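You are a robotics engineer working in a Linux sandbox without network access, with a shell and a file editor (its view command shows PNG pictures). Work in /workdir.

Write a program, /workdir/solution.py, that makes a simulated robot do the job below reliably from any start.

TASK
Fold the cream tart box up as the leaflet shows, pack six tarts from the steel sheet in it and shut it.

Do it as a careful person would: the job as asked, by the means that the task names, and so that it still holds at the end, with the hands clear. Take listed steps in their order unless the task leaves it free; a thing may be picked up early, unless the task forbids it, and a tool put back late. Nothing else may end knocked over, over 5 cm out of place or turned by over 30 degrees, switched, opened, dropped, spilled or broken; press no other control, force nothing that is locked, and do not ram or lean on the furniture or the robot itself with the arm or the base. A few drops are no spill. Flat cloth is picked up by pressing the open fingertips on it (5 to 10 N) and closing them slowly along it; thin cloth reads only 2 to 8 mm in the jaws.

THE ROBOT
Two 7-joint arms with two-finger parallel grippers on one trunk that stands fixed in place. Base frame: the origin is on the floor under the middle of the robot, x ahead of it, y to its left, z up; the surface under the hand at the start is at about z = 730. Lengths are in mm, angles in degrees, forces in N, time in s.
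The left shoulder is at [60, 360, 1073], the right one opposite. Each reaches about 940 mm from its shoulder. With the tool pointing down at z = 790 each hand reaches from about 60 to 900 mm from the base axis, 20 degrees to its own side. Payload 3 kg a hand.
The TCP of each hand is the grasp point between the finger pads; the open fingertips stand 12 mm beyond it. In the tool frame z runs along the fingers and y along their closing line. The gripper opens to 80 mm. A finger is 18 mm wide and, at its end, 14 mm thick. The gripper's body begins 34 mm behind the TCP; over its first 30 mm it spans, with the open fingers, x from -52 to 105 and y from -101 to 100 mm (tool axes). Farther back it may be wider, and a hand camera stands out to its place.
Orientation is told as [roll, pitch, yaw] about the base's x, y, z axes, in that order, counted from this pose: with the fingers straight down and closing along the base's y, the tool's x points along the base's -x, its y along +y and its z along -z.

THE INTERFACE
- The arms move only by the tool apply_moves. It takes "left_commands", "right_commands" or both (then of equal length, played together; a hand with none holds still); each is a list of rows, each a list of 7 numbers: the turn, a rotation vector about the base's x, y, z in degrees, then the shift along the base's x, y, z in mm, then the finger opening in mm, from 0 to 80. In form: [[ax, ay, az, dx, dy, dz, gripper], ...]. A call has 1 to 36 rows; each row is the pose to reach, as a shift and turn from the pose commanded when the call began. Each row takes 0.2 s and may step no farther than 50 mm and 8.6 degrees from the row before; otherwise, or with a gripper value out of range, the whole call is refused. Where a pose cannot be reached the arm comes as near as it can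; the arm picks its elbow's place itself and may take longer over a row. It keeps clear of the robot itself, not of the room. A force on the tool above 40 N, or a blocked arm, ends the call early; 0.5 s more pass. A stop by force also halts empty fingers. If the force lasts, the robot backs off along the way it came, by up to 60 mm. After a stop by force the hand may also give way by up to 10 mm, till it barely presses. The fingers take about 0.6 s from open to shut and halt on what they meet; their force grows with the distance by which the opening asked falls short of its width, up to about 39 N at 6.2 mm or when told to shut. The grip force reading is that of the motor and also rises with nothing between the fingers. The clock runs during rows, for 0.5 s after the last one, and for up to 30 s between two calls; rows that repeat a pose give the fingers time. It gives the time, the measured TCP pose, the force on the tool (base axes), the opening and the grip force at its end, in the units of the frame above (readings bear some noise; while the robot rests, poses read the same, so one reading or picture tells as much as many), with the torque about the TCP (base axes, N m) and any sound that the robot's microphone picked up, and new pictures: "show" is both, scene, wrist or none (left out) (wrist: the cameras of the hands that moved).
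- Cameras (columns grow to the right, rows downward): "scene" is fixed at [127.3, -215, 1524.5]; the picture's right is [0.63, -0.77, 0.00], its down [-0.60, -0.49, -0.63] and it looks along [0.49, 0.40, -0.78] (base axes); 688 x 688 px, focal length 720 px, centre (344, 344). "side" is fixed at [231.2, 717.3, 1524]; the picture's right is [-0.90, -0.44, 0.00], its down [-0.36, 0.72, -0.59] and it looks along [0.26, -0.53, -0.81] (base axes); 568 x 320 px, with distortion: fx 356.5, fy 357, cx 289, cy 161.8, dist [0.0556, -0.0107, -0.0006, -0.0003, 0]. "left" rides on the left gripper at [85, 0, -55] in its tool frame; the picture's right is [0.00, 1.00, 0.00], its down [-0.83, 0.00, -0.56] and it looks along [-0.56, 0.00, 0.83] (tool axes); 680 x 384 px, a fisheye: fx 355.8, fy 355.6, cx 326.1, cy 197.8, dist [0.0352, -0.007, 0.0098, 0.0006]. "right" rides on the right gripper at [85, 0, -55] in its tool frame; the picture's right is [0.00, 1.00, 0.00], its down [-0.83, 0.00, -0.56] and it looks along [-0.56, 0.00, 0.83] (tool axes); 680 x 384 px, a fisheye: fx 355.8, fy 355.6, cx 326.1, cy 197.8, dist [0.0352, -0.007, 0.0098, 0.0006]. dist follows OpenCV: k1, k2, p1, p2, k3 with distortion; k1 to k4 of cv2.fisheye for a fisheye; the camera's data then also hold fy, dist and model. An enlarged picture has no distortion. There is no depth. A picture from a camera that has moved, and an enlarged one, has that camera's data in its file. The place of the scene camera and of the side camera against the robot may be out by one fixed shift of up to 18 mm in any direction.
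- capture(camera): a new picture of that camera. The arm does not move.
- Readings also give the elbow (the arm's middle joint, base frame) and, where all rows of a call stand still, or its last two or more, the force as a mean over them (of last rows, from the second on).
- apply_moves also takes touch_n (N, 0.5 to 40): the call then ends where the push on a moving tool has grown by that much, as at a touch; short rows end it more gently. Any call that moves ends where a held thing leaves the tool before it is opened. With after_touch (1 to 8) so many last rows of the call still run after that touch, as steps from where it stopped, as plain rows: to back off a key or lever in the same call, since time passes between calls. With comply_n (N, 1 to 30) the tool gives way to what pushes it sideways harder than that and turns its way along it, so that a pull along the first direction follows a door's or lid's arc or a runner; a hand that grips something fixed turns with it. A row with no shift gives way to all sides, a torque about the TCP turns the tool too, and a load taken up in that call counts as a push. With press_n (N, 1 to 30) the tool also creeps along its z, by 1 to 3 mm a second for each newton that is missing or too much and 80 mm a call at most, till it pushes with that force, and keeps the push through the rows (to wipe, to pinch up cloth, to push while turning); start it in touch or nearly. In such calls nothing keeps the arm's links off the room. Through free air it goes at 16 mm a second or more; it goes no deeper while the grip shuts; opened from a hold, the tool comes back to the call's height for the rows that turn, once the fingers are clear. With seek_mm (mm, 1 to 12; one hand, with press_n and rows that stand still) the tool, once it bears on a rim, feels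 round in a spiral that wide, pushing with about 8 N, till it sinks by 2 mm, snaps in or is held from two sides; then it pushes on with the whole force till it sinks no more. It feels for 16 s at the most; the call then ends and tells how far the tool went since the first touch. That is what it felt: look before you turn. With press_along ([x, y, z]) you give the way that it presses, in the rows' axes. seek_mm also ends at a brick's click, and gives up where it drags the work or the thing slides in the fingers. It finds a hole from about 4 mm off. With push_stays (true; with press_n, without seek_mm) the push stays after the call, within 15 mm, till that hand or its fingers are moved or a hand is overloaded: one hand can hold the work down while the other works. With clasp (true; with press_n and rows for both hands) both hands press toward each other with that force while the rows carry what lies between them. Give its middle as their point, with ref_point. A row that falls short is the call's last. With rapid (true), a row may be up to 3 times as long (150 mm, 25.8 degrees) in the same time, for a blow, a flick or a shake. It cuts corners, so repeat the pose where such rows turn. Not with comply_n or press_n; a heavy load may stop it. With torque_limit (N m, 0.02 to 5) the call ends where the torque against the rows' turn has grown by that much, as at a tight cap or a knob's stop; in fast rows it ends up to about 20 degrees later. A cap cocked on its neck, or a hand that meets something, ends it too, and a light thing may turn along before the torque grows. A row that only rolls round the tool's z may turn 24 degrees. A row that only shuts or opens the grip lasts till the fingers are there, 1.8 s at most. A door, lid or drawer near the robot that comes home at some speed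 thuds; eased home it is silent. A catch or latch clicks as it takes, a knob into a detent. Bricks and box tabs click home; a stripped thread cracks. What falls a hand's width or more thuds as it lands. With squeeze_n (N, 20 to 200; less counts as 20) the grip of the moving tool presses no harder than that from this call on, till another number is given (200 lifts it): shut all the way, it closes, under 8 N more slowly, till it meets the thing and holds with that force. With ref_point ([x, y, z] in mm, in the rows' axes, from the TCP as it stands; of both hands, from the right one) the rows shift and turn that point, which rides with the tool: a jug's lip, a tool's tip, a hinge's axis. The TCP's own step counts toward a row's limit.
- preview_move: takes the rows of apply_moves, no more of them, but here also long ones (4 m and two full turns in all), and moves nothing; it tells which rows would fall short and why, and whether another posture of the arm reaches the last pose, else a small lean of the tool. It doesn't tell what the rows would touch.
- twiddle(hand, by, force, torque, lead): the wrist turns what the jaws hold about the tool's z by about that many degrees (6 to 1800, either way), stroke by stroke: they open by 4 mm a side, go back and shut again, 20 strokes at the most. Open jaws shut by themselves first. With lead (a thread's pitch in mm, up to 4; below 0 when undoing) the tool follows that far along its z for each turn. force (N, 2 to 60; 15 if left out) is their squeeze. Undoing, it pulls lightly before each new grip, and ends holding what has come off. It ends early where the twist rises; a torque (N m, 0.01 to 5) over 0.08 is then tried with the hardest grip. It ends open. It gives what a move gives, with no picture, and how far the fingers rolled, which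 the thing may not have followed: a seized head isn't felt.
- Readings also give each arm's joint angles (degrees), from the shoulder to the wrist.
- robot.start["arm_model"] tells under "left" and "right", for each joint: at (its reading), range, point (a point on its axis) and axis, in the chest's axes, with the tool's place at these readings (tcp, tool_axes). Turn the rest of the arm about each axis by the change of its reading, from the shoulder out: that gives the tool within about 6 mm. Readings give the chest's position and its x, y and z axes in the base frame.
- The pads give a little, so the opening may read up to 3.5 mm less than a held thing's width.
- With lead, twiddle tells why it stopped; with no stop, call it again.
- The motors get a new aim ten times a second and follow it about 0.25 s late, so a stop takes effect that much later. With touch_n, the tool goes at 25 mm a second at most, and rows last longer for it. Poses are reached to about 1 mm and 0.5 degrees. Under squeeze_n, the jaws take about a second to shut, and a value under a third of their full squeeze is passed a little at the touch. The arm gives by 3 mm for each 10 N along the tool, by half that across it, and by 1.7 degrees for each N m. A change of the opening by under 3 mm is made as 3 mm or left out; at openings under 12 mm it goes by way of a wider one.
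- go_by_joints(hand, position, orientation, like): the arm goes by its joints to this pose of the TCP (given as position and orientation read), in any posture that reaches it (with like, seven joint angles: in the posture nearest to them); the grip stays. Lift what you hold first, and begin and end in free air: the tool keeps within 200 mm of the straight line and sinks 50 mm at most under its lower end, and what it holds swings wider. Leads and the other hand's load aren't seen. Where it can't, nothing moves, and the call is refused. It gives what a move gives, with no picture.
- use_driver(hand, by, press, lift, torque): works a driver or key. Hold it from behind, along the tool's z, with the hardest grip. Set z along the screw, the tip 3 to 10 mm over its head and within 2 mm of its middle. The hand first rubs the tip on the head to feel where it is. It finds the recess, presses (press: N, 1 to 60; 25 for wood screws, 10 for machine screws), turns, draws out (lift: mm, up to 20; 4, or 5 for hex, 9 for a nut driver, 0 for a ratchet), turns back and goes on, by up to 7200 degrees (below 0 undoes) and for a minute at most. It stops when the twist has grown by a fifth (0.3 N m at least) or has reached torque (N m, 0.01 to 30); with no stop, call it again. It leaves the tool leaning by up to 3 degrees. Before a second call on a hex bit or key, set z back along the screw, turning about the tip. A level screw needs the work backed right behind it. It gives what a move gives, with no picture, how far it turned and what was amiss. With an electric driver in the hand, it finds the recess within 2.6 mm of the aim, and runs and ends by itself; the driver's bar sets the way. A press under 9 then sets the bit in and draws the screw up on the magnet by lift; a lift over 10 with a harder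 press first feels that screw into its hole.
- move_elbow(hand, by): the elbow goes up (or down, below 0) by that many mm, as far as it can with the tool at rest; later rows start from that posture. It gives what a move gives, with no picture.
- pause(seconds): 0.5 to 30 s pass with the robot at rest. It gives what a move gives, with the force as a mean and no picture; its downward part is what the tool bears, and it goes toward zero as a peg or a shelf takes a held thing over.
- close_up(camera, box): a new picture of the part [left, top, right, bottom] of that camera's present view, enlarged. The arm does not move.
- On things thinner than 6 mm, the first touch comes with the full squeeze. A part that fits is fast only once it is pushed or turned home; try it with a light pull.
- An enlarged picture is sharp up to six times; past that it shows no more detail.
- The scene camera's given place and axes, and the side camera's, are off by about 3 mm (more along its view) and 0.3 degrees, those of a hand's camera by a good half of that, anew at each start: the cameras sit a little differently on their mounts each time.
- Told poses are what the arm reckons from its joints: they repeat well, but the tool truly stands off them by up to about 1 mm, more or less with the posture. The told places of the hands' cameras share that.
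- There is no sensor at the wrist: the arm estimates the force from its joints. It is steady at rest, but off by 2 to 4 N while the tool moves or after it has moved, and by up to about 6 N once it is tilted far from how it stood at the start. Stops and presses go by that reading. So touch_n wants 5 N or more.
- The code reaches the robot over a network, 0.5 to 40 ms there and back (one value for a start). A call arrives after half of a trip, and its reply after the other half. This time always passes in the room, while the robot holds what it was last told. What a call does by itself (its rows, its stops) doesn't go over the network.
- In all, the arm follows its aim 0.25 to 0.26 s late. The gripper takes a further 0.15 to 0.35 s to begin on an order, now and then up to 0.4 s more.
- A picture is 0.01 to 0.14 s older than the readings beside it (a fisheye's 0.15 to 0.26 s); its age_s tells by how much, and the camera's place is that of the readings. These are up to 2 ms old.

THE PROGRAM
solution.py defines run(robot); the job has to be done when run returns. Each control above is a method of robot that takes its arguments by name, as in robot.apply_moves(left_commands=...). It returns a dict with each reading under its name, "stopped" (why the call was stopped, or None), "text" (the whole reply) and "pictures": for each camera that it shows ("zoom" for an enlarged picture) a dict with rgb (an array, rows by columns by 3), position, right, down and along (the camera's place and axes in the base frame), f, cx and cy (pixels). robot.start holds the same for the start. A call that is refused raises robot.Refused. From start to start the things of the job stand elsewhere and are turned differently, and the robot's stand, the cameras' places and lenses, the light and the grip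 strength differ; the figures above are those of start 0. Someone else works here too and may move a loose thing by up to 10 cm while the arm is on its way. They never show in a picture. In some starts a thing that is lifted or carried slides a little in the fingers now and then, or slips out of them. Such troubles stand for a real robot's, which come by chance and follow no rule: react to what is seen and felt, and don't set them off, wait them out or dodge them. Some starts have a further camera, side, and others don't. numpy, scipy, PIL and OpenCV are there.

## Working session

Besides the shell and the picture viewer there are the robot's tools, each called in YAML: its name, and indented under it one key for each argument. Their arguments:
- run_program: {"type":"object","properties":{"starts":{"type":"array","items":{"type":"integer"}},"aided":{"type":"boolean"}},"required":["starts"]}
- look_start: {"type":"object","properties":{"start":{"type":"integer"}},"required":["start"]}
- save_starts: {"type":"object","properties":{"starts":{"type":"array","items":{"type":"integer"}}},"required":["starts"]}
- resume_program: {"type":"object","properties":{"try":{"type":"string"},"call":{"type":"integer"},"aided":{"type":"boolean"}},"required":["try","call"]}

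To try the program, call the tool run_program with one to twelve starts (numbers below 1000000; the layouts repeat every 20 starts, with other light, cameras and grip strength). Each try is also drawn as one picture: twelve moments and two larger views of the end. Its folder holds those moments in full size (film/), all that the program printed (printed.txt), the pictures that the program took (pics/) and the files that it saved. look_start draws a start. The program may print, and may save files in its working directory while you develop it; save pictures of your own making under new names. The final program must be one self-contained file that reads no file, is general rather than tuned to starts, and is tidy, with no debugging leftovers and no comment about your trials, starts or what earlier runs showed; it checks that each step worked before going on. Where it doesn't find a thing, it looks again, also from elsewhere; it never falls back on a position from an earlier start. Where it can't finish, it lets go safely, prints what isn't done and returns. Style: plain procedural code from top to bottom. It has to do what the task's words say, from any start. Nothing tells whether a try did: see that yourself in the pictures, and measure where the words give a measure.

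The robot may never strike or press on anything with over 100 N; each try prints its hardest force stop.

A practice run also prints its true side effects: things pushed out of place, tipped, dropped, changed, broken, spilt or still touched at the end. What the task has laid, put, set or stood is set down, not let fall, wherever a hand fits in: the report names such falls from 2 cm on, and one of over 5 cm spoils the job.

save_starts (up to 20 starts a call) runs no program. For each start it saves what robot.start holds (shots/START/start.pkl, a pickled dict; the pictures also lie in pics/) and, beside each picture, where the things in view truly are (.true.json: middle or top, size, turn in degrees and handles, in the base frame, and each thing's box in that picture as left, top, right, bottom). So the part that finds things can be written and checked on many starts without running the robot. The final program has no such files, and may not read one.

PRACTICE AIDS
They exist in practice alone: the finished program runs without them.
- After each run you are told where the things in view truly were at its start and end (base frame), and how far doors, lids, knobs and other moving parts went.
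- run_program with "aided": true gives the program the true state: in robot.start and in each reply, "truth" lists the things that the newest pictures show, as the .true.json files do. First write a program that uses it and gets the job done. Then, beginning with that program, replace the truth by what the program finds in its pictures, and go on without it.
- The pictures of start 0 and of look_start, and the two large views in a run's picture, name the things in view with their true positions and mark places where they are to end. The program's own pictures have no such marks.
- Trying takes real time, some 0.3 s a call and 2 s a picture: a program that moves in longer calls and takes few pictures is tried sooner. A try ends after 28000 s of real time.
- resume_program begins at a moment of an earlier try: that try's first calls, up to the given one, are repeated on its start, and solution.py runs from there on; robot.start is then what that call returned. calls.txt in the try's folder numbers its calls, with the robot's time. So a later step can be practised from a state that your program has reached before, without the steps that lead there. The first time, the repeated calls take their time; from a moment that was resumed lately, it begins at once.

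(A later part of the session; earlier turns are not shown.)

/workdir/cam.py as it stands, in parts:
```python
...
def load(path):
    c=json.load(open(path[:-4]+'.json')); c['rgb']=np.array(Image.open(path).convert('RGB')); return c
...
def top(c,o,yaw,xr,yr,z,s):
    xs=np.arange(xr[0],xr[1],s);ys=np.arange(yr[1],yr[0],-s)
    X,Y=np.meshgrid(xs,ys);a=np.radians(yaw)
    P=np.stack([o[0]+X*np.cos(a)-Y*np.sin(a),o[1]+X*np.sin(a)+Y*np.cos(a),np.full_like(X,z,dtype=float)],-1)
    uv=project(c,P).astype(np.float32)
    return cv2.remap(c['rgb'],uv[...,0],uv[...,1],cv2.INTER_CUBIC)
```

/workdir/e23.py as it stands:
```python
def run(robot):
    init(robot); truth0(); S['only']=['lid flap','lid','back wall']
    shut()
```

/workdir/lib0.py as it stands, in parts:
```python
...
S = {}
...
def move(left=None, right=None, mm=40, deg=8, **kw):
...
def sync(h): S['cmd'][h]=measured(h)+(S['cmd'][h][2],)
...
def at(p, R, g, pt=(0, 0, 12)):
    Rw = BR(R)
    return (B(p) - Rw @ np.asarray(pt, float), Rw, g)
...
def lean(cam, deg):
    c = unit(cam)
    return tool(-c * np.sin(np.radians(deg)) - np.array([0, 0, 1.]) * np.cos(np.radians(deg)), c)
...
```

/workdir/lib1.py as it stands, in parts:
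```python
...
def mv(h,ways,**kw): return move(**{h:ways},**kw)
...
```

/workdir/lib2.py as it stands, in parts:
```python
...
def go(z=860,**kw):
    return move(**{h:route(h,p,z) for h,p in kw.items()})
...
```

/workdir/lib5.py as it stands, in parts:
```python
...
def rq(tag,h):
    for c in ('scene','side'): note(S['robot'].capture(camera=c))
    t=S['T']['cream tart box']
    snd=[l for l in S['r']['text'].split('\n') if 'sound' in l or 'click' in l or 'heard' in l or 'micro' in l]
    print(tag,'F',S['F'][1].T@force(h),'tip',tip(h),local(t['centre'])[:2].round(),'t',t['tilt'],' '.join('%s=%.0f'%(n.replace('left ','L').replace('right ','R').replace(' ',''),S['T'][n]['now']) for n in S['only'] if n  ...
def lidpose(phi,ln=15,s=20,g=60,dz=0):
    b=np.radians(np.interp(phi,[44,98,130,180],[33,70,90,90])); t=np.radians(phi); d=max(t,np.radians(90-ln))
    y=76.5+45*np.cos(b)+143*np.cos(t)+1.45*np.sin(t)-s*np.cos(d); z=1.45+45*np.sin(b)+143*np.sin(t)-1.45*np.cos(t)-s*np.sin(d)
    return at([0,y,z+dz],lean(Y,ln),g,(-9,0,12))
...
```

View /workdir/pics/m.png

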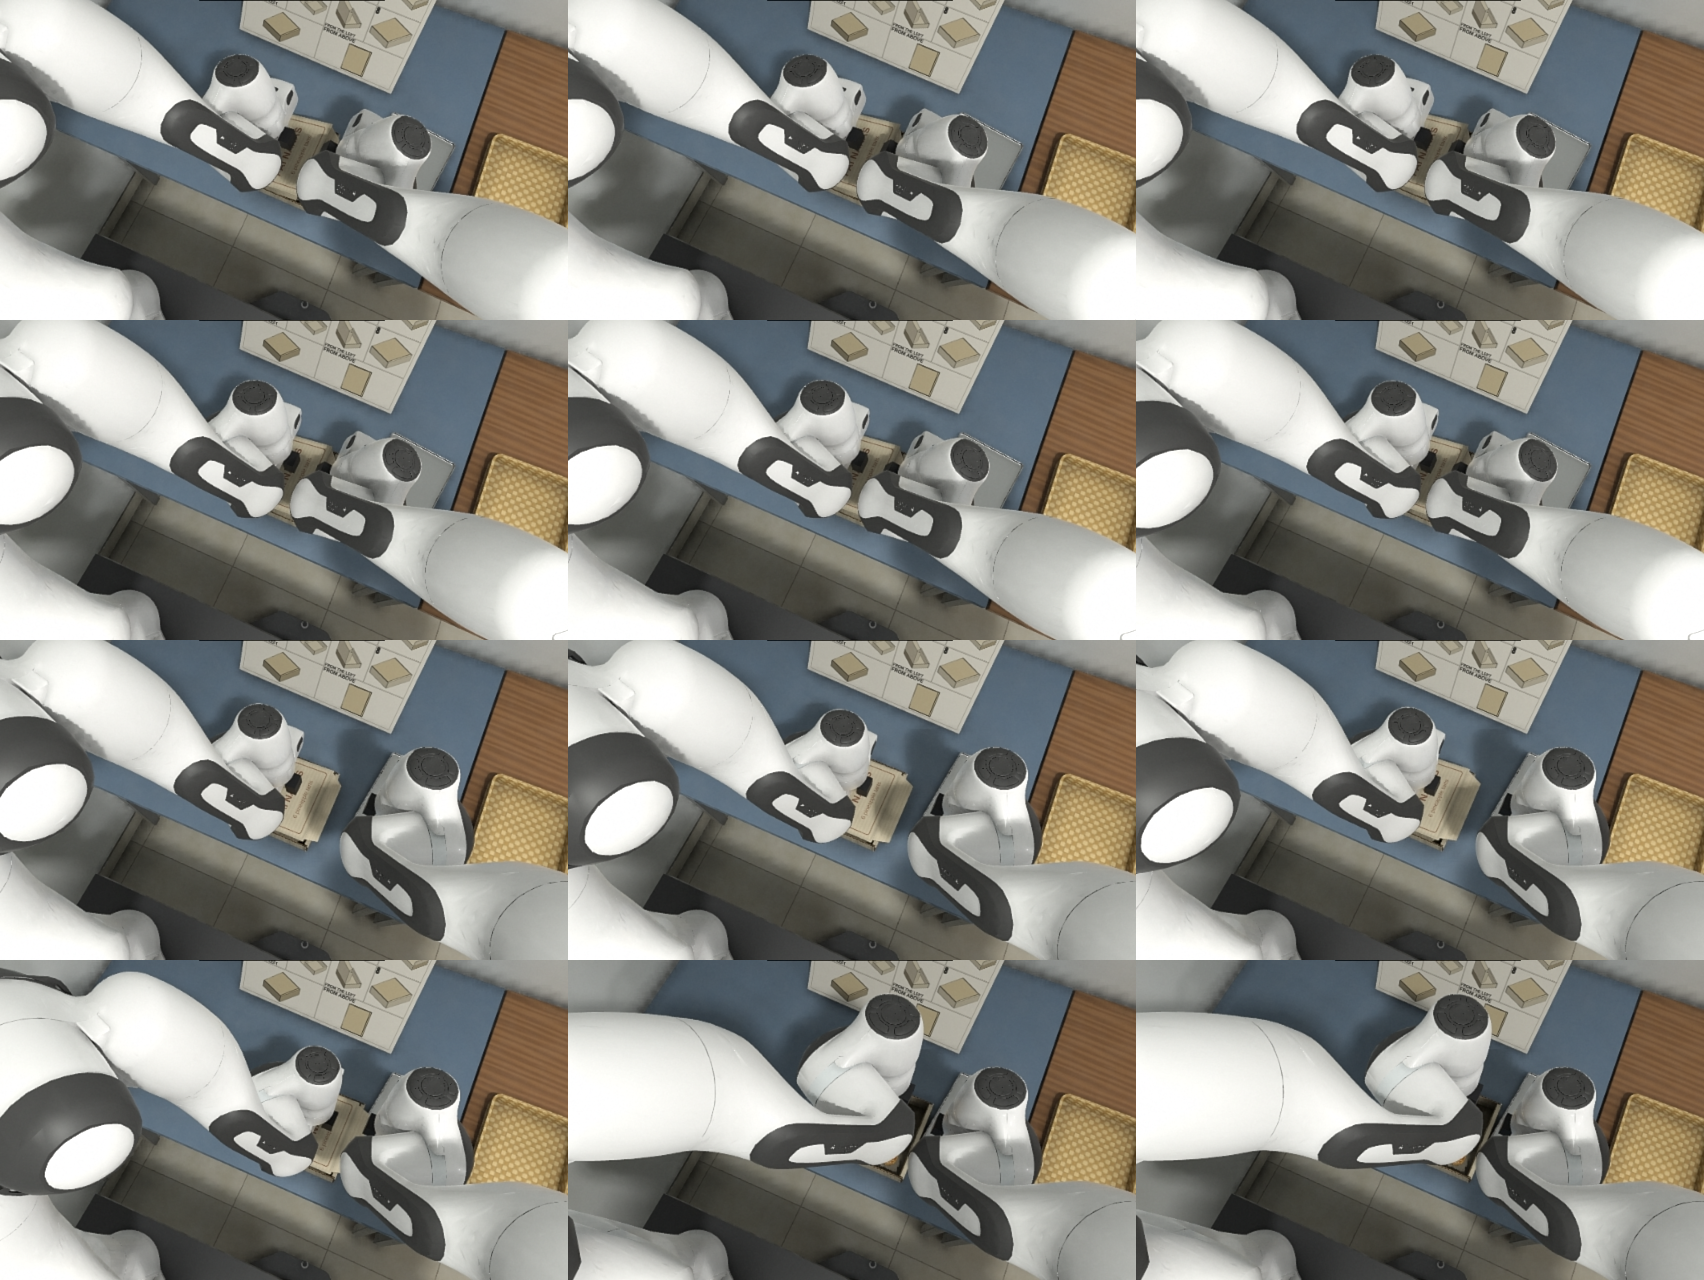

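```bash
cd /workdir; python3 -c "
from PIL import Image
import glob
W=Image.new('RGB',(1500,500))
for i,n in enumerate(['540','543']):
    im=Image.open(f'runs/061_start6/pics/{n}_side.png').crop((240,100,365,225)).resize((500,500),Image.LANCZOS); W.paste(im,(i*500,0))
im=Image.open('runs/061_start6/pics/542_scene.png').crop((250,350,500,600)).resize((500,500),Image.LANCZOS); W.paste(im,(1000,0))
W.save('pics/m.png')
"; sed -n 1,200p runs/061_start6/printed.txt | cut -c1-200 | tail -3
```

```text
press F [-4.7  1.5 15.8] tip [ -0.2 -40.2  50.5] [  1. -60.] t 0 lidflap=11 lid=91 backwall=87 [] 
up F [0.5 0.8 0.2] tip [ -0.9 -39.2 188.3] [  1. -60.] t 0 lidflap=30 lid=59 backwall=87 [] 
later F [0.5 0.8 0.2] tip [ -0.9 -39.2 188.3] [  1. -60.] t 0 lidflap=30 lid=59 backwall=87 [] 
```

View /workdir/pics/m.png

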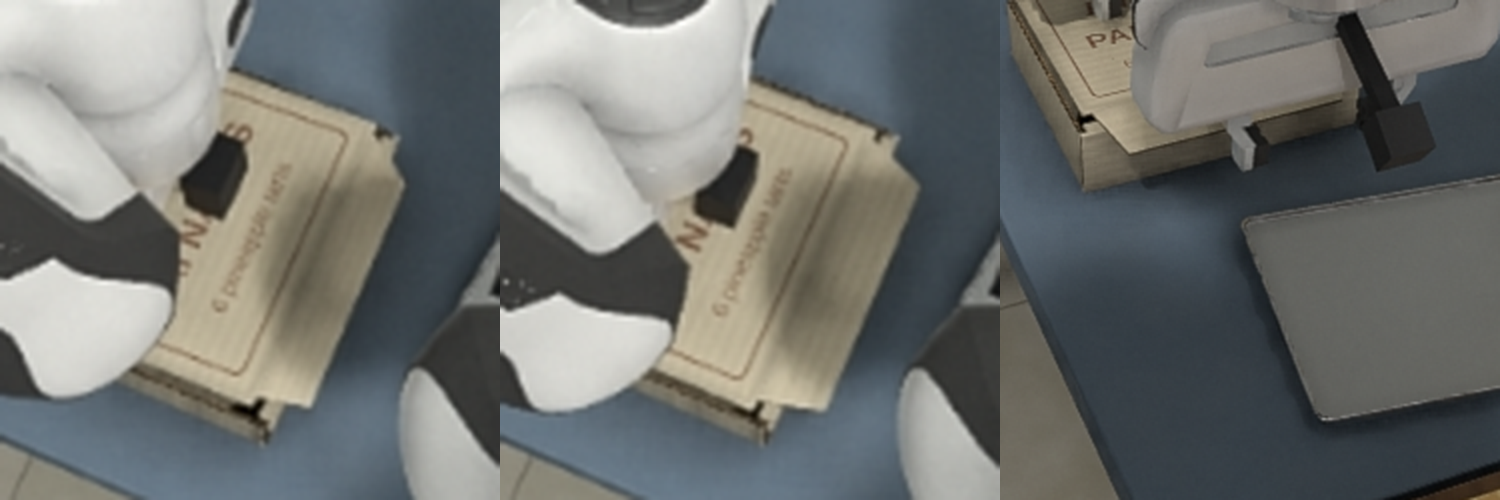

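```bash
cd /workdir; cat >> lib5.py <<'E'
def onlid(beta,lever,ln=15,dz=0):
    b=np.radians(beta); y=78.7-lever*np.cos(b)+1.45*np.sin(b); z=46.4+lever*np.sin(b)+1.45*np.cos(b)
    return at([0,y,z+dz],lean(Y,ln),60,(-9,0,12))
def shut():
    W,P='left','right'
    hold=lambda z:at([0,-78,z],lean(-Y,35),60)
    guide=lambda y,z,ln=20:at([0,y,z],lean(-Y,ln),60,(-9,0,12))
    go(**{P:hold(58)},z=800); sync(P); mv(P,[hold(43)],mm=1.5); rq('hold',P)
    p=lidpose(28,s=14); go(**{W:p},z=900)
    mv(W,[lidpose(t,s=np.interp(t,[70,100],[14,20])) for t in np.arange(32,101,4)]+[lidpose(t) for t in np.arange(105,126,5)]); rq('125',W)
    mv(W,[onlid(b,np.interp(b,[38,52],[55,118])) for b in np.arange(52,37.9,-1)]); rq('38',W)
    move(**{P:[at([0,-90,54],lean(-Y,35),60),guide(-105,72,25)]},mm=8)
    mv(W,[onlid(b,55,np.interp(b,[22,38],[12,15])) for b in np.arange(36,21.9,-2)]); rq('22',W)
    mv(P,[guide(-88,73)],mm=8); mv(P,[guide(-55,73)],mm=3); rq('in',P); rq('  ',W)
    bs=np.arange(21,11.9,-1)
    move(**{W:[onlid(b,55,b-10,-1) for b in bs],P:[guide(np.interp(b,[12,21],[-58,-55]),np.interp(b,[12,21],[59,72])) for b in bs]}); rq('12',P); rq('  ',W)
    mv(P,[guide(-80,62)],mm=4); mv(P,[at([0,-200,110],lean(-Y,0),60)],mm=20); rq('away',W)
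    mv(W,[onlid(b,55,min(2,b),-3) for b in (10,8,6,4,2,0)]); rq('0',W)
    mv(W,[onlid(0,55,0,-5)],mm=1); rq('0',W)
    S['robot'].pause(seconds=10)
    mv(W,[onlid(0,55,0,10)],mm=2); rq('up10',W)
    mv(W,[onlid(0,55,0,140)],mm=10); rq('up',W)
    S['robot'].pause(seconds=30); rq('later',W)
E
./mk.sh lib0.py lib1.py lib2.py lib3.py lib4.py lib5.py e23.py
```

```text
(no output)
```

resume_program:
  try: "056_start6"
  call: 437
  aided: true

```text
start 6: the program ran to its end; ended at 803 s after 47 calls; force stops 0; side effects: tart broken; picture: runs/062_start6/film.png
truly, at the start (base frame, mm): cream tart box middle [495.0, 252.0, 731.0], turned 2.0 degrees; tart middle [569.0, -103.0, 744.0], turned -48.0 degrees; cream tart box inside top [495.0, 253.0, 733.0], turned 2.0 degrees; tart middle [506.0, -19.0, 744.0], turned 27.0 degrees; tart middle [579.0, -29.0, 744.0], turned -23.0 degrees; tart middle [651.0, -39.0, 744.0], turned -73.0 degrees; tart middle [496.0, -93.0, 744.0], turned 2.0 degrees; tart middle [641.0, -113.0, 744.0], turned -98.0 degrees; steel sheet middle [574.0, -66.0, 734.0], turned 82.0 degrees; cream tart box right back ear middle [605.0, 354.0, 731.0], turned to 0.0 degrees (shut 90.0, open 0.0); cream tart box back wall middle [491.0, 351.0, 731.0], turned to -0.0 degrees (shut 90.0, open 0.0); cream tart box right lid wing middle [592.0, 451.0, 731.0], turned to 0.0 degrees (shut 90.0, open 0.0); basket middle [555.0, -325.0, 748.0], turned -90.0 degrees; cream tart box right side middle [609.0, 256.0, 731.0], turned to 0.0 degrees (shut 90.0, open 0.0); cream tart box lid middle [488.0, 445.0, 731.0], turned to 0.0 degrees (shut 90.0, open 0.0); leaflet middle [848.0, 227.0, 863.0], turned -92.0 degrees
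truly, at the end (base frame, mm): cream tart box middle [484.0, 166.0, 731.0], turned 0.0 degrees; tart middle [432.0, 196.0, 743.0], turned 27.0 degrees; cream tart box inside top [484.0, 168.0, 733.0], turned 0.0 degrees; tart middle [487.0, 196.0, 743.0], turned -23.0 degrees; tart middle [433.0, 139.0, 743.0], turned 2.0 degrees; tart middle [486.0, 141.0, 743.0], turned -47.0 degrees; tart middle [536.0, 140.0, 743.0], turned -98.0 degrees; tart middle [651.0, -39.0, 744.0], turned -72.0 degrees; cream tart box wall top middle [484.0, 92.0, 777.0], turned to 78.9 degrees (shut 90.0, open 0.0); steel sheet middle [574.0, -66.0, 734.0], turned 82.0 degrees; cream tart box front wall middle [484.0, 89.0, 754.0], turned to 89.5 degrees (shut 90.0, open 0.0); cream tart box lid middle [484.0, 172.0, 773.0], turned to 93.9 degrees (shut 90.0, open 0.0); cream tart box inner wall middle [484.0, 96.0, 756.0], turned to 100.0 degrees (shut 90.0, open 0.0); cream tart box lid flap middle [484.0, 100.0, 752.0], turned to 86.0 degrees (shut 90.0, open 0.0); cream tart box left front ear middle [421.0, 93.0, 754.0], turned to 89.6 degrees (shut 90.0, open 0.0); cream tart box back wall middle [485.0, 243.0, 754.0], turned to 88.5 degrees (shut 90.0, open 0.0)
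truly, parts that move: cream tart box right back ear turns from 90 (shut) to 0 (open) degrees: 0 at the start, 0 to 90 on the way, 89.5 at the end; cream tart box back wall turns from 90 (shut) to 0 (open) degrees: -0 at the start, -0 to 90.6 on the way, 88.5 at the end; cream tart box right lid wing turns from 90 (shut) to 0 (open) degrees: 0 at the start, 0 to 91.3 on the way, 91.3 at the end; cream tart box right side turns from 90 (shut) to 0 (open) degrees: 0 at the start, 0 to 89.5 on the way, 89.5 at the end; cream tart box lid turns from 90 (shut) to 0 (open) degrees: 0 at the start, 0 to 93.9 on the way, 93.9 at the end; cream tart box wall top turns from 90 (shut) to 0 (open) degrees: 78 at the start, 78 to 78.9 on the way, 78.9 at the end; cream tart box front wall turns from 90 (shut) to 0 (open) degrees: 89.5 at the start, 89.4 to 89.5 on the way, 89.5 at the end; cream tart box inner wall turns from 90 (shut) to 0 (open) degrees: 100.9 at the start, 100 to 100.9 on the way, 100 at the end
frame [484. 169.] 0.0
hold F [-2.6  0.   5.4] tip [ -0.  -78.4  46.5] [0. 0.] t 0 lidflap=65 [] 
125 F [ 0.3  2.6 -0.1] tip [ -1.1  18.3 145.8] [0. 0.] t 0 lidflap=65 lid=34 [] 
38 F [-0.3  0.9  4. ] tip [ 0.  45.2 80. ] [0. 0.] t 0 lidflap=65 lid=50 backwall=90 [] 
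22 F [-2.1  1.1  2.8] tip [-0.2 37.1 67.5] [ 0. -2.] t 0 lidflap=65 lid=65 backwall=90 [] 
in F [ 2.3 -4.3 -4.3] tip [  0.4 -65.6  68.2] [ 0. -3.] t 0 lidflap=108 lid=61 backwall=91 [] 
   F [-4.2  5.7 14.5] tip [-0.1 38.6 70.8] [ 0. -3.] t 0 lidflap=108 lid=61 backwall=91 [] 
12 F [-0.2 -3.1 -1.1] tip [  0.6 -67.8  55.9] [ 1. -2.] t 0 lidflap=119 lid=79 backwall=88 [] 
   F [0.9 3.7 5.4] tip [ 0.5 35.8 59.3] [ 1. -2.] t 0 lidflap=119 lid=79 backwall=88 [] 
away F [0.  1.7 1.7] tip [ 0.1 34.5 58.2] [ 0. -3.] t 0 lidflap=94 lid=80 backwall=89 [] 
0 F [-1.2  2.5  5.7] tip [ 0.2 33.1 46.8] [ 0. -3.] t 0 lidflap=94 lid=94 backwall=89 [] 
0 F [-2.8  2.9 10.9] tip [ 0.3 33.1 46.6] [ 1. -3.] t 0 lidflap=94 lid=94 backwall=89 [] 
up10 F [0.7 0.2 0.7] tip [-0.4 32.3 57.5] [ 0. -3.] t 0 lidflap=94 lid=94 backwall=88 [] 
up F [ 0.1 -0.8  0.5] tip [ -0.8  32.8 187. ] [ 0. -3.] t 0 lidflap=86 lid=94 backwall=88 [] 
later F [ 0.1 -0.8  0.5] tip [ -0.8  32.8 187. ] [ 0. -3.] t 0 lidflap=86 lid=94 backwall=88 []
```

View /workdir/runs/062_start6/film.png

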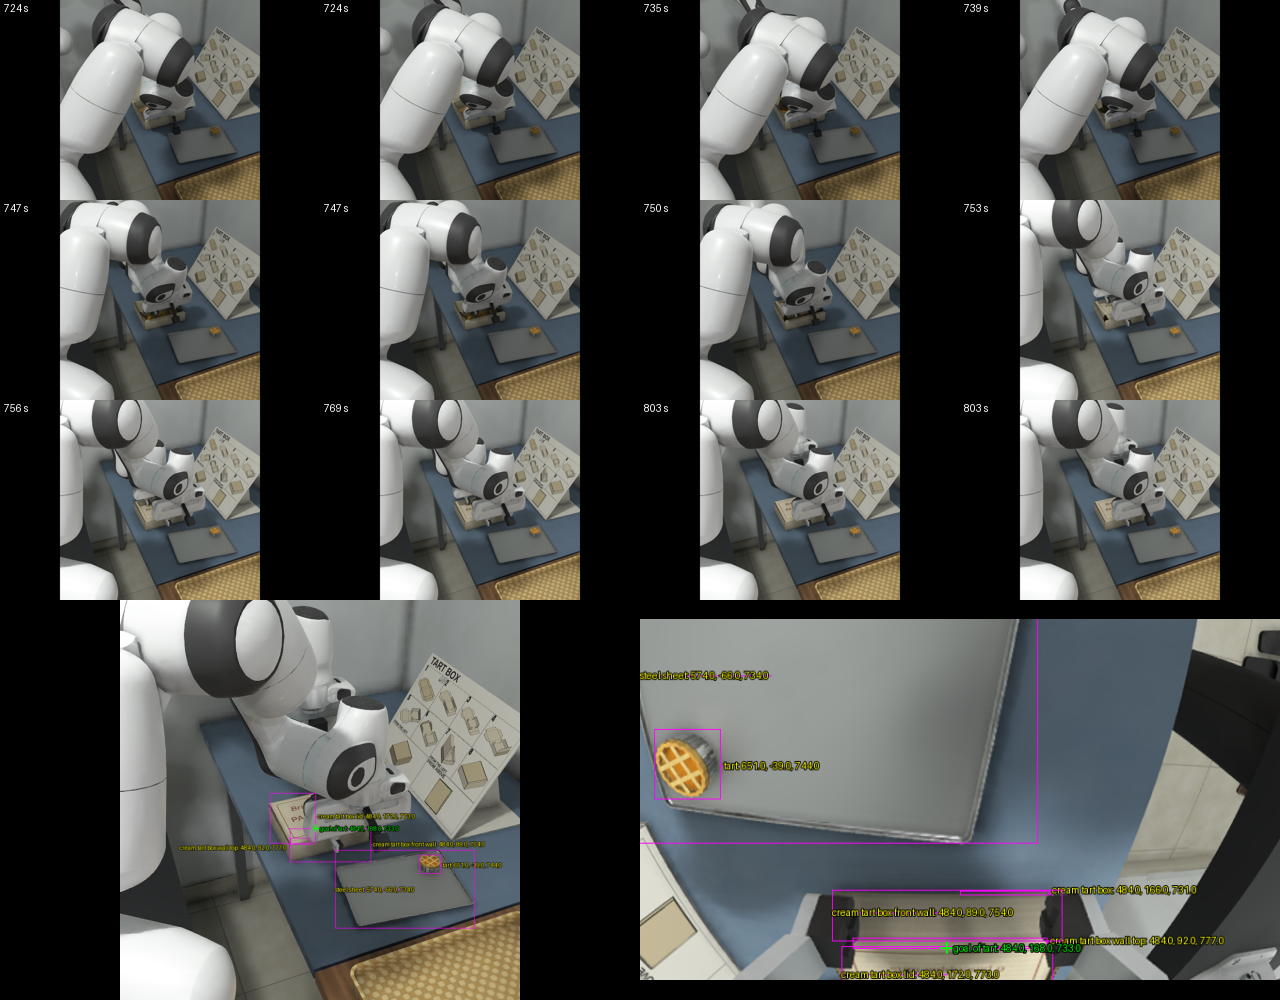

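View /workdir/pics/tops.png

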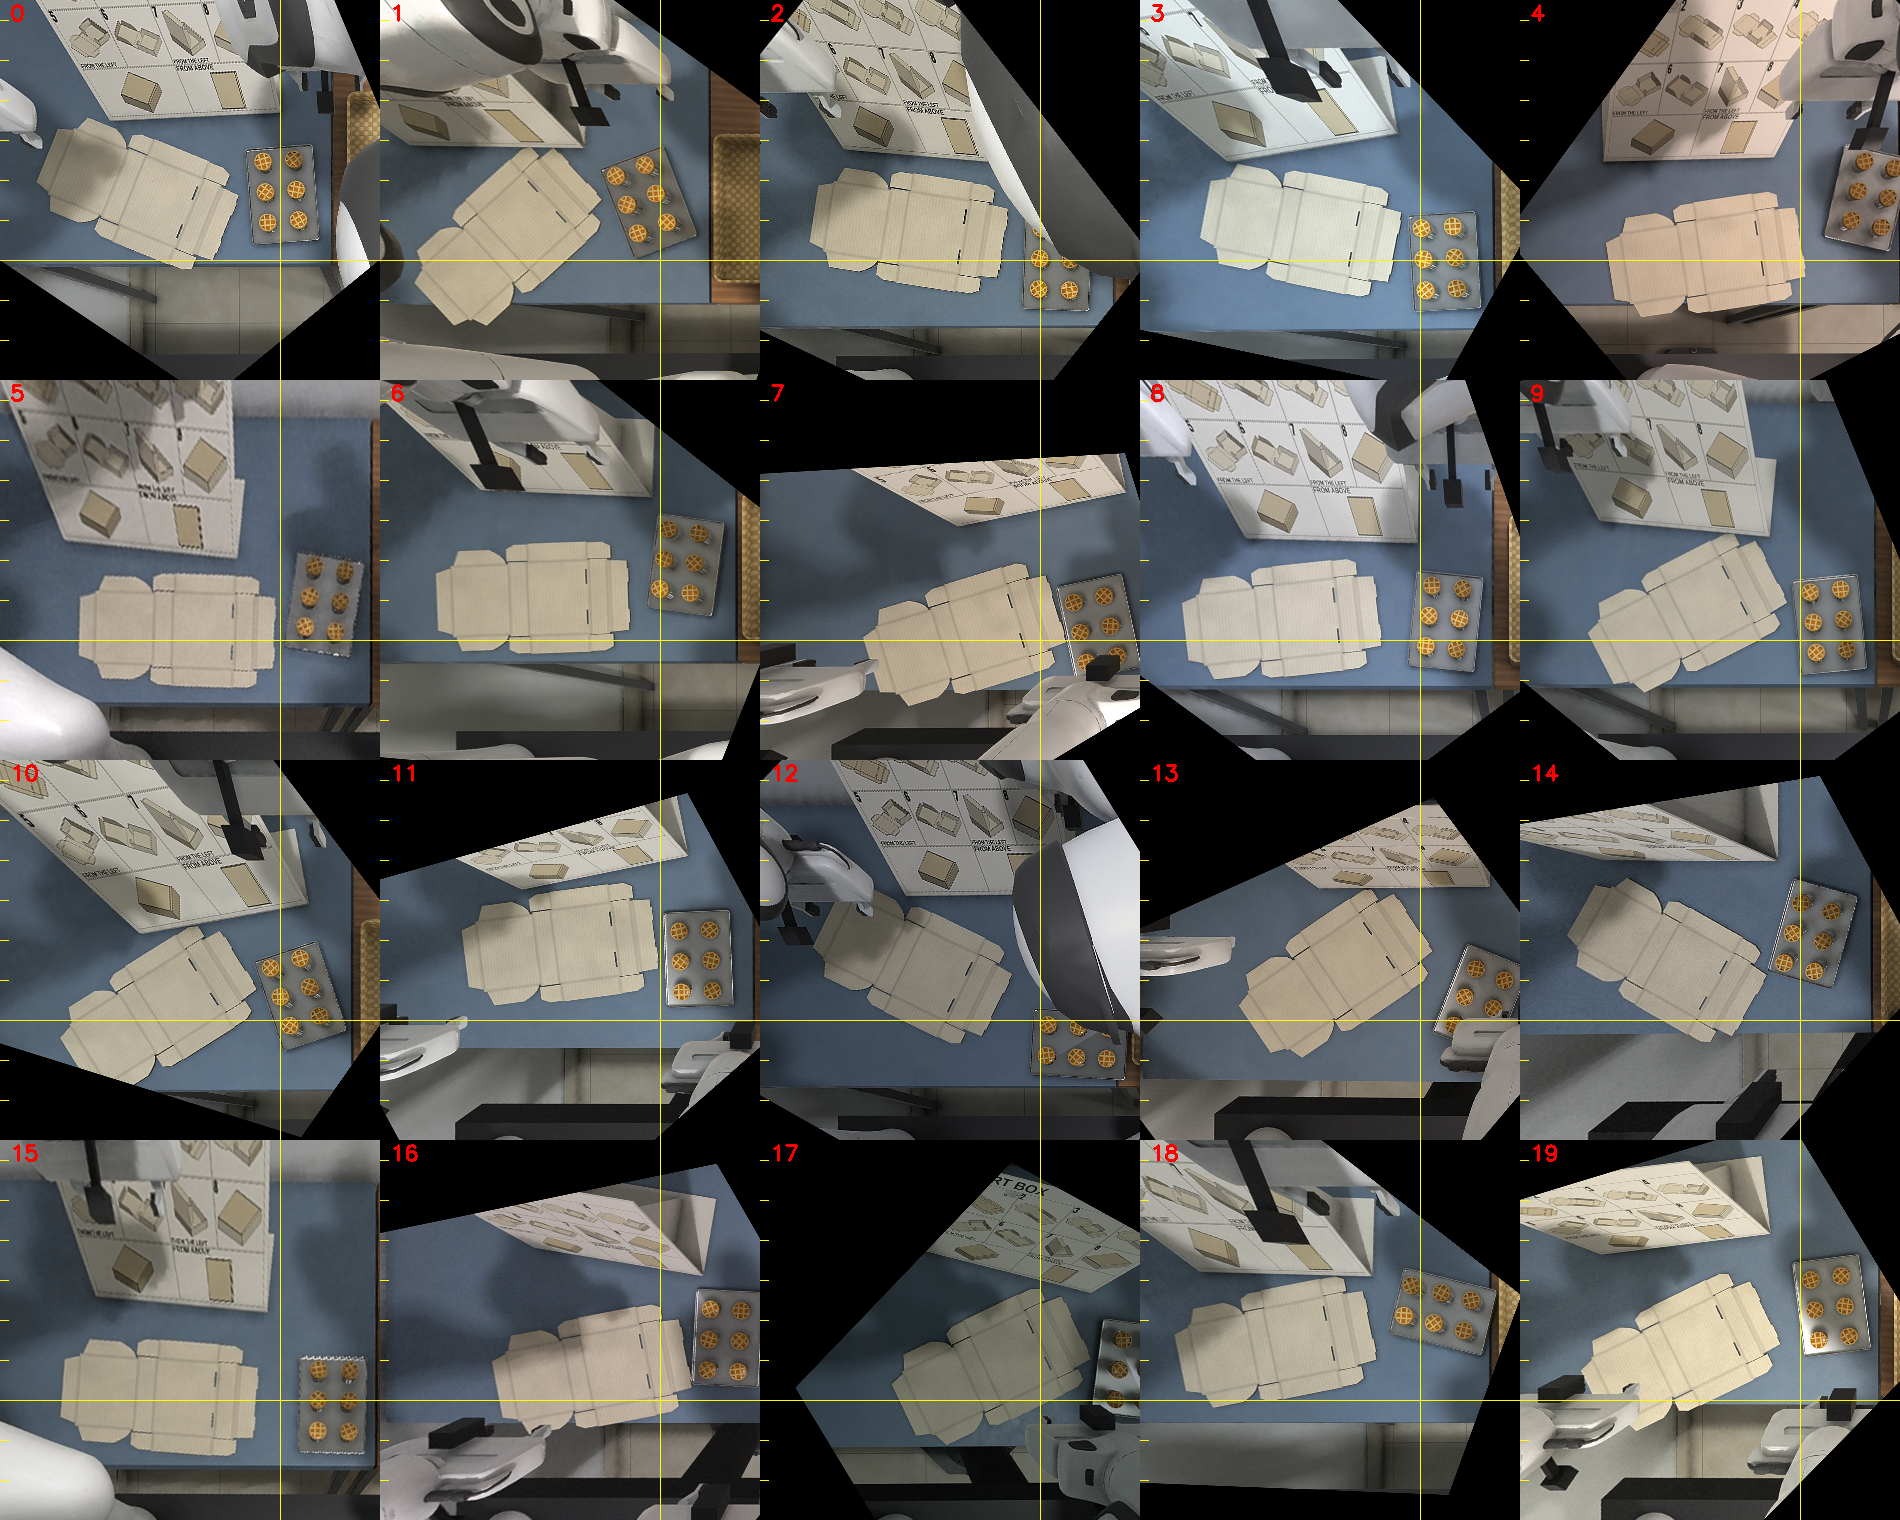

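```bash
cd /workdir; cat cam.py; python3 - <<'E'
import pickle,json,glob,numpy as np
np.set_printoptions(precision=0,suppress=True,linewidth=220)
for s in range(20):
    d=pickle.load(open(f'shots/{s}/start.pkl','rb'))
    T={}
    for f in glob.glob(f'shots/{s}/pics/*.true.json'):
        for t in json.load(open(f))['things']: T[t['name']]=t
    b=T['cream tart box']; l=T.get('leaflet',{}); sh=T.get('steel sheet',{})
    print(s,np.array(d['left_position']),np.array(d['left_orientation']),np.array(d['right_position']),np.array(d['right_orientation']),np.array(b['centre']),b['yaw'],b['size'],b['foot_top_z'],'L',np.array(l.get('centre',0)),l.get('yaw'),'S',np.array(sh.get('centre',0))[:2],sh.get('yaw'),int(d['left_joint angles'][2]),int(d['right_joint angles'][2]))
print(d.keys()); print({k:(v if k!='rgb' else v.shape) for k,v in d['pictures']['left'].items()}); print(d['text'][:1500])
E
```

```text
import numpy as np, cv2, json, pickle
from PIL import Image
def load(path):
    c=json.load(open(path[:-4]+'.json')); c['rgb']=np.array(Image.open(path).convert('RGB')); return c
def project(c,P):
    d=np.asarray(P,float)-np.asarray(c['position'])
    x=d@np.asarray(c['right']);y=d@np.asarray(c['down']);z=d@np.asarray(c['along'])
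    k=c.get('dist')
    if c.get('model')=='fisheye':
        r=np.hypot(x,y)+1e-9;t=np.arctan2(r,z);t2=t*t
        s=t*(1+t2*(k[0]+t2*(k[1]+t2*(k[2]+t2*k[3]))))/r
        u,v=x*s,y*s
    else:
        zz=np.where(z>1,z,1e-3);u,v=x/zz,y/zz
        if k is not None:
            r2=np.minimum(u*u+v*v,2.5);s=1+r2*(k[0]+r2*(k[1]+r2*k[4]))
            u,v=u*s+2*k[2]*u*v+k[3]*(r2+2*u*u),v*s+k[2]*(r2+2*v*v)+2*k[3]*u*v
    return np.stack([c['cx']+c['f']*u,c['cy']+c.get('fy',c['f'])*v],-1)
def top(c,o,yaw,xr,yr,z,s):
    xs=np.arange(xr[0],xr[1],s);ys=np.arange(yr[1],yr[0],-s)
    X,Y=np.meshgrid(xs,ys);a=np.radians(yaw)
    P=np.stack([o[0]+X*np.cos(a)-Y*np.sin(a),o[1]+X*np.sin(a)+Y*np.cos(a),np.full_like(X,z,dtype=float)],-1)
    uv=project(c,P).astype(np.float32)
    return cv2.remap(c['rgb'],uv[...,0],uv[...,1],cv2.INTER_CUBIC)
0 [ 468.  323. 1047.] [ 0. -0.  0.] [ 614. -162.  978.] [ 0.  0. -0.] [540. 284. 731.] -22.0 [183.0, 153.0, 3.0] [730.0, 733.0] L 0 None S [554. -16.] -86.0 2 5Traceback (most recent call last):
  File "<stdin>", line 9, in <module>
IndexError: too many indices for array: array is 0-dimensional, but 1 were indexed
```

```bash
cd /workdir; python3 -c "
from PIL import Image
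W=Image.new('RGB',(4*453,5*256))
for s in range(20):
    W.paste(Image.open(f'shots/{s}/pics/000_left.png').resize((453,256)),((s%4)*453,(s//4)*256))
W.save('pics/m.png')"
```

```text
(no output)
```

View /workdir/pics/m.png

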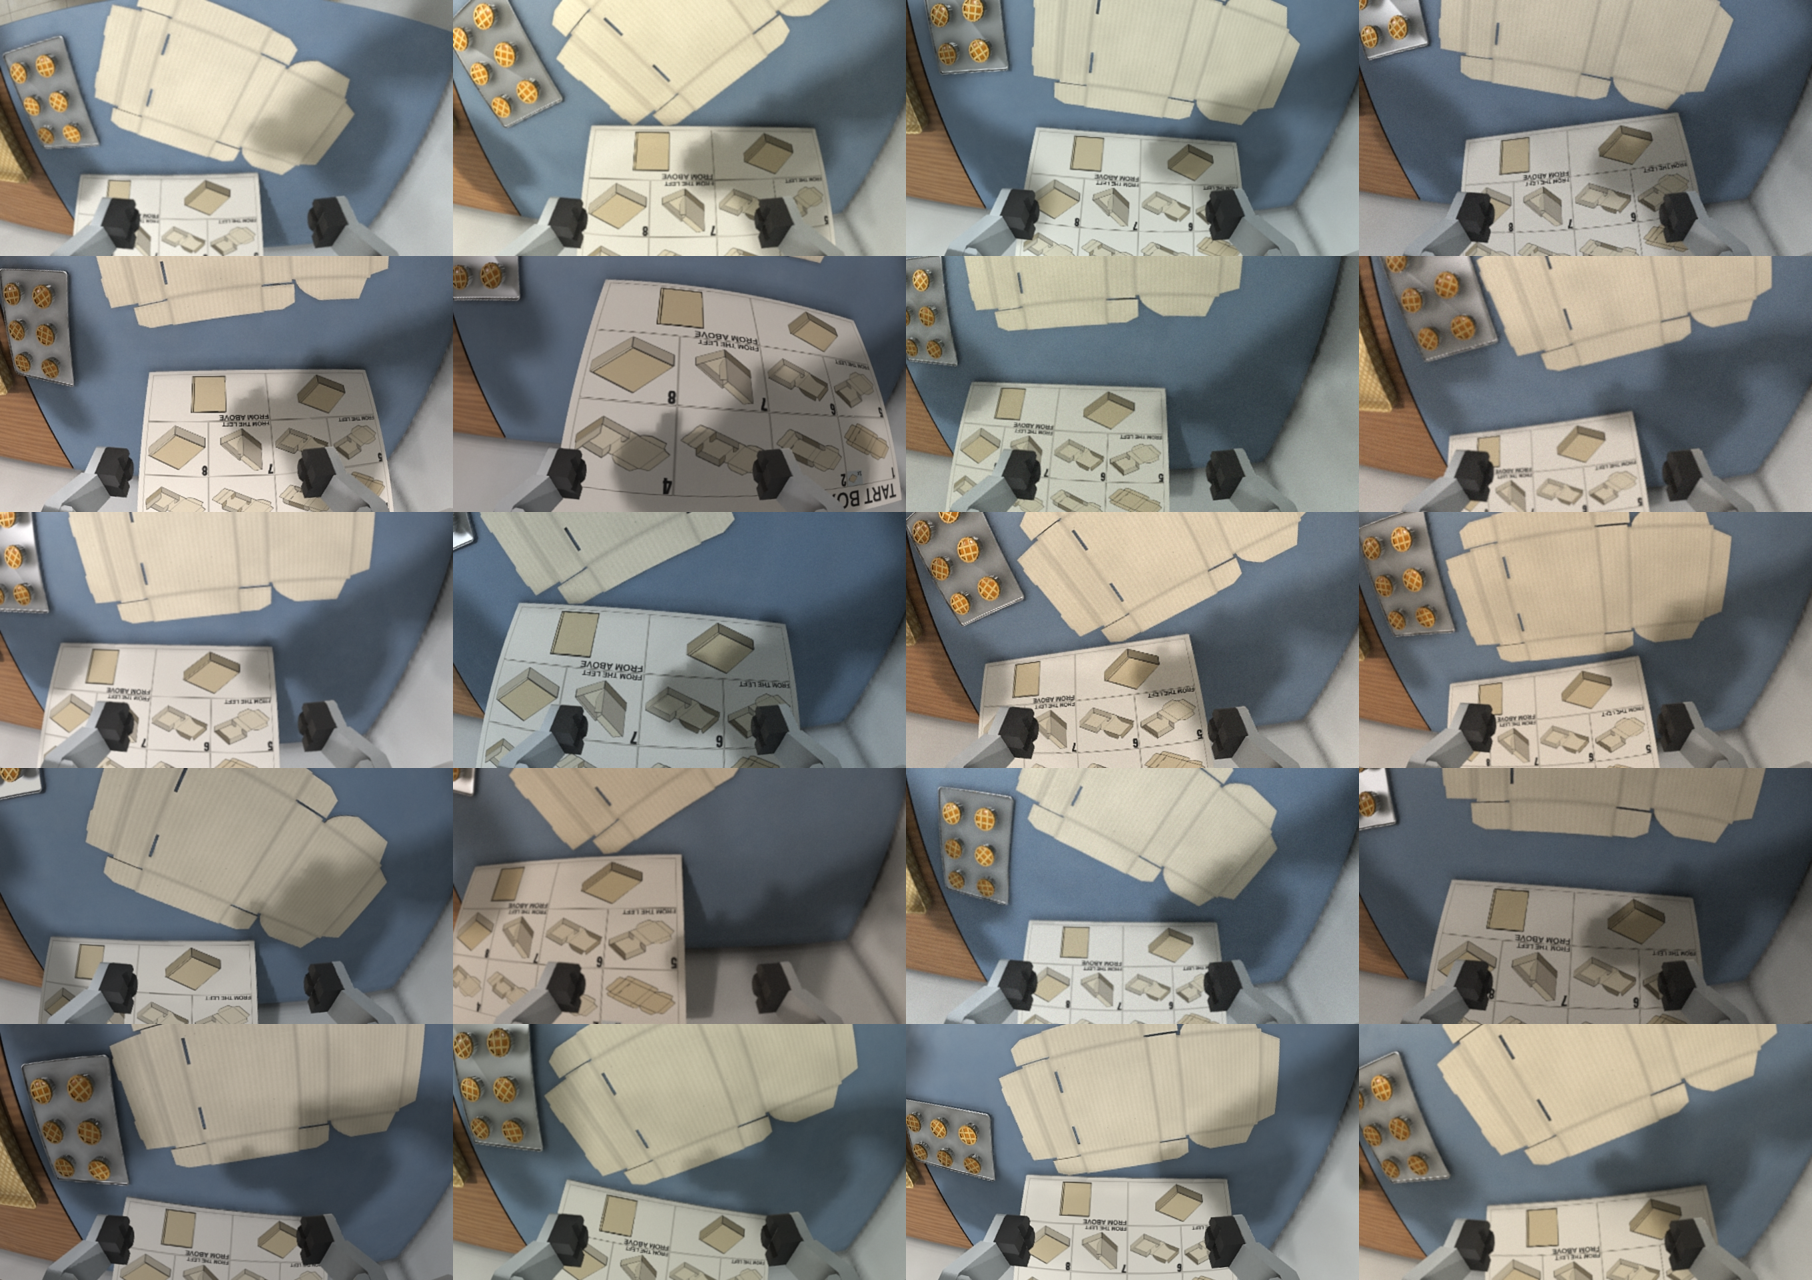

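```bash
cd /workdir; python3 - <<'E'
import pickle,json,glob,numpy as np
np.set_printoptions(precision=0,suppress=True,linewidth=220)
for s in range(20):
    d=pickle.load(open(f'shots/{s}/start.pkl','rb'))
    T={}
    for f in glob.glob(f'shots/{s}/pics/*.true.json'):
        for t in json.load(open(f))['things']: T[t['name']]=t
    b=T['cream tart box']; l=T.get('leaflet',{}); sh=T.get('steel sheet',{})
    print(s,np.array(d['left_position']),np.array(d['right_position']),np.array(b['centre']),b['yaw'],b['size'][:2],b['foot_top_z'],'L',np.array(l.get('centre',[0])),l.get('yaw'),'S',np.array(sh.get('centre',[0]))[:2],sh.get('yaw'),int(d['left_joint angles'][2]),int(d['right_joint angles'][2]))
print(d.keys()); print({k:(v if k!='rgb' else v.shape) for k,v in d['pictures']['left'].items()}); print(d['text'][:900])
from cam import *
W=np.zeros((4*325,5*300,3),np.uint8)
for s in range(20):
    c=load(f'shots/{s}/pics/000_left.png')
    t=top(c,(0,0),0,(100,1300),(-200,1100),730,4)
    for y in (600,700,800): t[(1100-y)//4,::3]=(255,255,0)
    W[s//5*325:s//5*325+325,s%5*300:s%5*300+300]=t
Image.fromarray(W).save('pics/m.png')
E
```

```text
0 [ 468.  323. 1047.] [ 614. -162.  978.] [540. 284. 731.] -22.0 [183.0, 153.0] [730.0, 733.0] L [0] None S [554. -16.] -86.0 2 5
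1 [ 533.  304. 1024.] [ 611. -219.  976.] [488. 308. 731.] 43.0 [183.0, 153.0] [730.0, 733.0] L [765. 374. 863.] -91.0 S [0] None 4 4
2 [ 470.  233. 1060.] [ 599. -112. 1021.] [468. 257. 731.] -9.0 [183.0, 153.0] [730.0, 733.0] L [0] None S [0] None 8 4
3 [ 528.  268. 1045.] [ 518. -173. 1004.] [471. 222. 731.] -12.0 [183.0, 153.0] [730.0, 733.0] L [774. 266. 863.] -81.0 S [398. -71.] 93.0 5 4
4 [ 518.  201. 1044.] [ 452. -257. 1002.] [412. 183. 731.] 9.0 [183.0, 153.0] [730.0, 733.0] L [738. 290. 863.] -89.0 S [ 545. -149.] 77.0 5 6
5 [ 625.  185. 1024.] [ 458. -274. 1032.] [411. 174. 731.] -2.0 [183.0, 153.0] [730.0, 733.0] L [703. 292. 863.] -96.0 S [ 475. -119.] 81.0 6 5
6 [ 582.  357. 1068.] [ 562. -155. 1044.] [495. 252. 731.] 2.0 [183.0, 153.0] [730.0, 733.0] L [848. 227. 863.] -92.0 S [574. -66.] 82.0 0 4
7 [ 478.   77. 1038.] [ 435. -317.  971.] [440. 117. 731.] 17.0 [183.0, 153.0] [730.0, 733.0] L [0] None S [ 445. -155.] -78.0 4 4
8 [ 488.  317. 1027.] [ 514. -143.  997.] [452. 268. 731.] 6.0 [183.0, 153.0] [730.0, 733.0] L [0] None S [443. -71.] -96.0 3 7
9 [608. 311. 981.] [ 588. -190. 1042.] [487. 224. 731.] 27.0 [183.0, 153.0] [730.0, 733.0] L [766. 275. 863.] -95.0 S [0] None 0 4
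10 [ 490.  216. 1036.] [ 584. -215.  968.] [468. 238. 731.] 32.0 [183.0, 153.0] [730.0, 733.0] L [0] None S [468. -64.] 108.0 6 5
11 [ 547.  213. 1034.] [ 498. -288.  984.] [600. 180. 731.] 7.0 [183.0, 153.0] [730.0, 733.0] L [0] None S [ 561. -102.] -88.0 4 4
12 [494. 269. 985.] [ 657. -171. 1009.] [513. 264. 731.] -26.0 [183.0, 153.0] [730.0, 733.0] L [0] None S [0] None 5 5
13 [ 650.  224. 1037.] [ 544. -311. 1058.] [538. 154. 731.] 34.0 [183.0, 153.0] [730.0, 733.0] L [817.  35. 863.] -89.0 S [0] None 5 4
14 [ 577.  249. 1070.] [ 586. -241. 1025.] [545. 260. 731.] -30.0 [183.0, 153.0] [730.0, 733.0] L [0] None S [636. -47.] -106.0 7 4
15 [ 517.  245. 1004.] [ 567. -275.  989.] [402. 233. 731.] -4.0 [183.0, 153.0] [730.0, 733.0] L [726. 234. 863.] -95.0 S [0] None 5 3
16 [480.  68. 993.] [ 415. -311. 1034.] [480. 106. 731.] 11.0 [183.0, 153.0] [730.0, 733.0] L [0] None S [0] None 9 4
17 [ 480.   68. 1000.] [ 407. -361. 1021.] [511.  65. 731.] 25.0 [183.0, 153.0] [730.0, 733.0] L [0] None S [0] None 9 4
18 [ 484.  299. 1044.] [ 599. -159. 1017.] [543. 277. 731.] 11.0 [183.0, 153.0] [730.0, 733.0] L [0] None S [609. -75.] -14.0 4 4
19 [572. 254. 987.] [ 582. -184. 1040.] [542. 249. 731.] 26.0 [183.0, 153.0] [730.0, 733.0] L [0] None S [0] None 5 4
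dict_keys(['stopped', 'text', 'time', 'left_position', 'left_orientation', 'left_contact_force', 'left_ft_torque', 'left_finger_gap', 'left_finger_force', 'left_joint angles', 'left_elbow', 'right_position', 'right_orientation', 'right_contact_force', 'right_ft_torque', 'right_finger_gap', 'right_finger_force', 'right_joint angles', 'right_elbow', 'chest position', 'chest axes', 'pictures', 'arm_model'])
{'position': array([ 486.,  253., 1040.]), 'right': array([-0.,  1.,  0.]), 'down': array([ 1., -0.,  1.]), 'along': array([ 1.,  0., -1.]), 'f': 355.8, 'cx': 326.1, 'cy': 197.8, 'fy': 355.6, 'dist': array([ 0., -0.,  0.,  0.]), 'model': 'fisheye', 'age_s': 0.189, 'rgb': (384, 680, 3)}
time: 0.0
left_position: [571.7, 254.5, 986.7]
left_orientation: [0.0, -0.1, 0.1]
left_contact_force: [0.0, 0.0, 0.0]
left_ft_torque: [0.0, 0.0, 0.0]
left_finger_gap: 79.9
left_finger_force: 0.1
left_joint angles: [6.6, 1.8, 5.1, 129.8, -0.3, 48.4, 12.0]
left_elbow: [150.1, 341.9, 1386.0]
right_position: [582.1, -184.3, 1039.5]
right_orientation: [0.0, 0.1, 0.1]
right_contact_force: [0.0, 0.0, 0.0]
right_ft_torque: [0.0, 0.0, 0.0]
right_finger_gap: 79.9
right_finger_force: 0.1
right_joint angles: [13.9, 2.4, 4.7, 120.4, -0.2, 57.3, 18.7]
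right_elbow: [151.0, -329.9, 1384.9]
chest position: [-0.2, -0.1, 1073.1]
chest axes: [[1.0, 0.0004, 0.0], [-0.0004, 1.0, 0.0], [0.0, 0.0, 1.0]]
```

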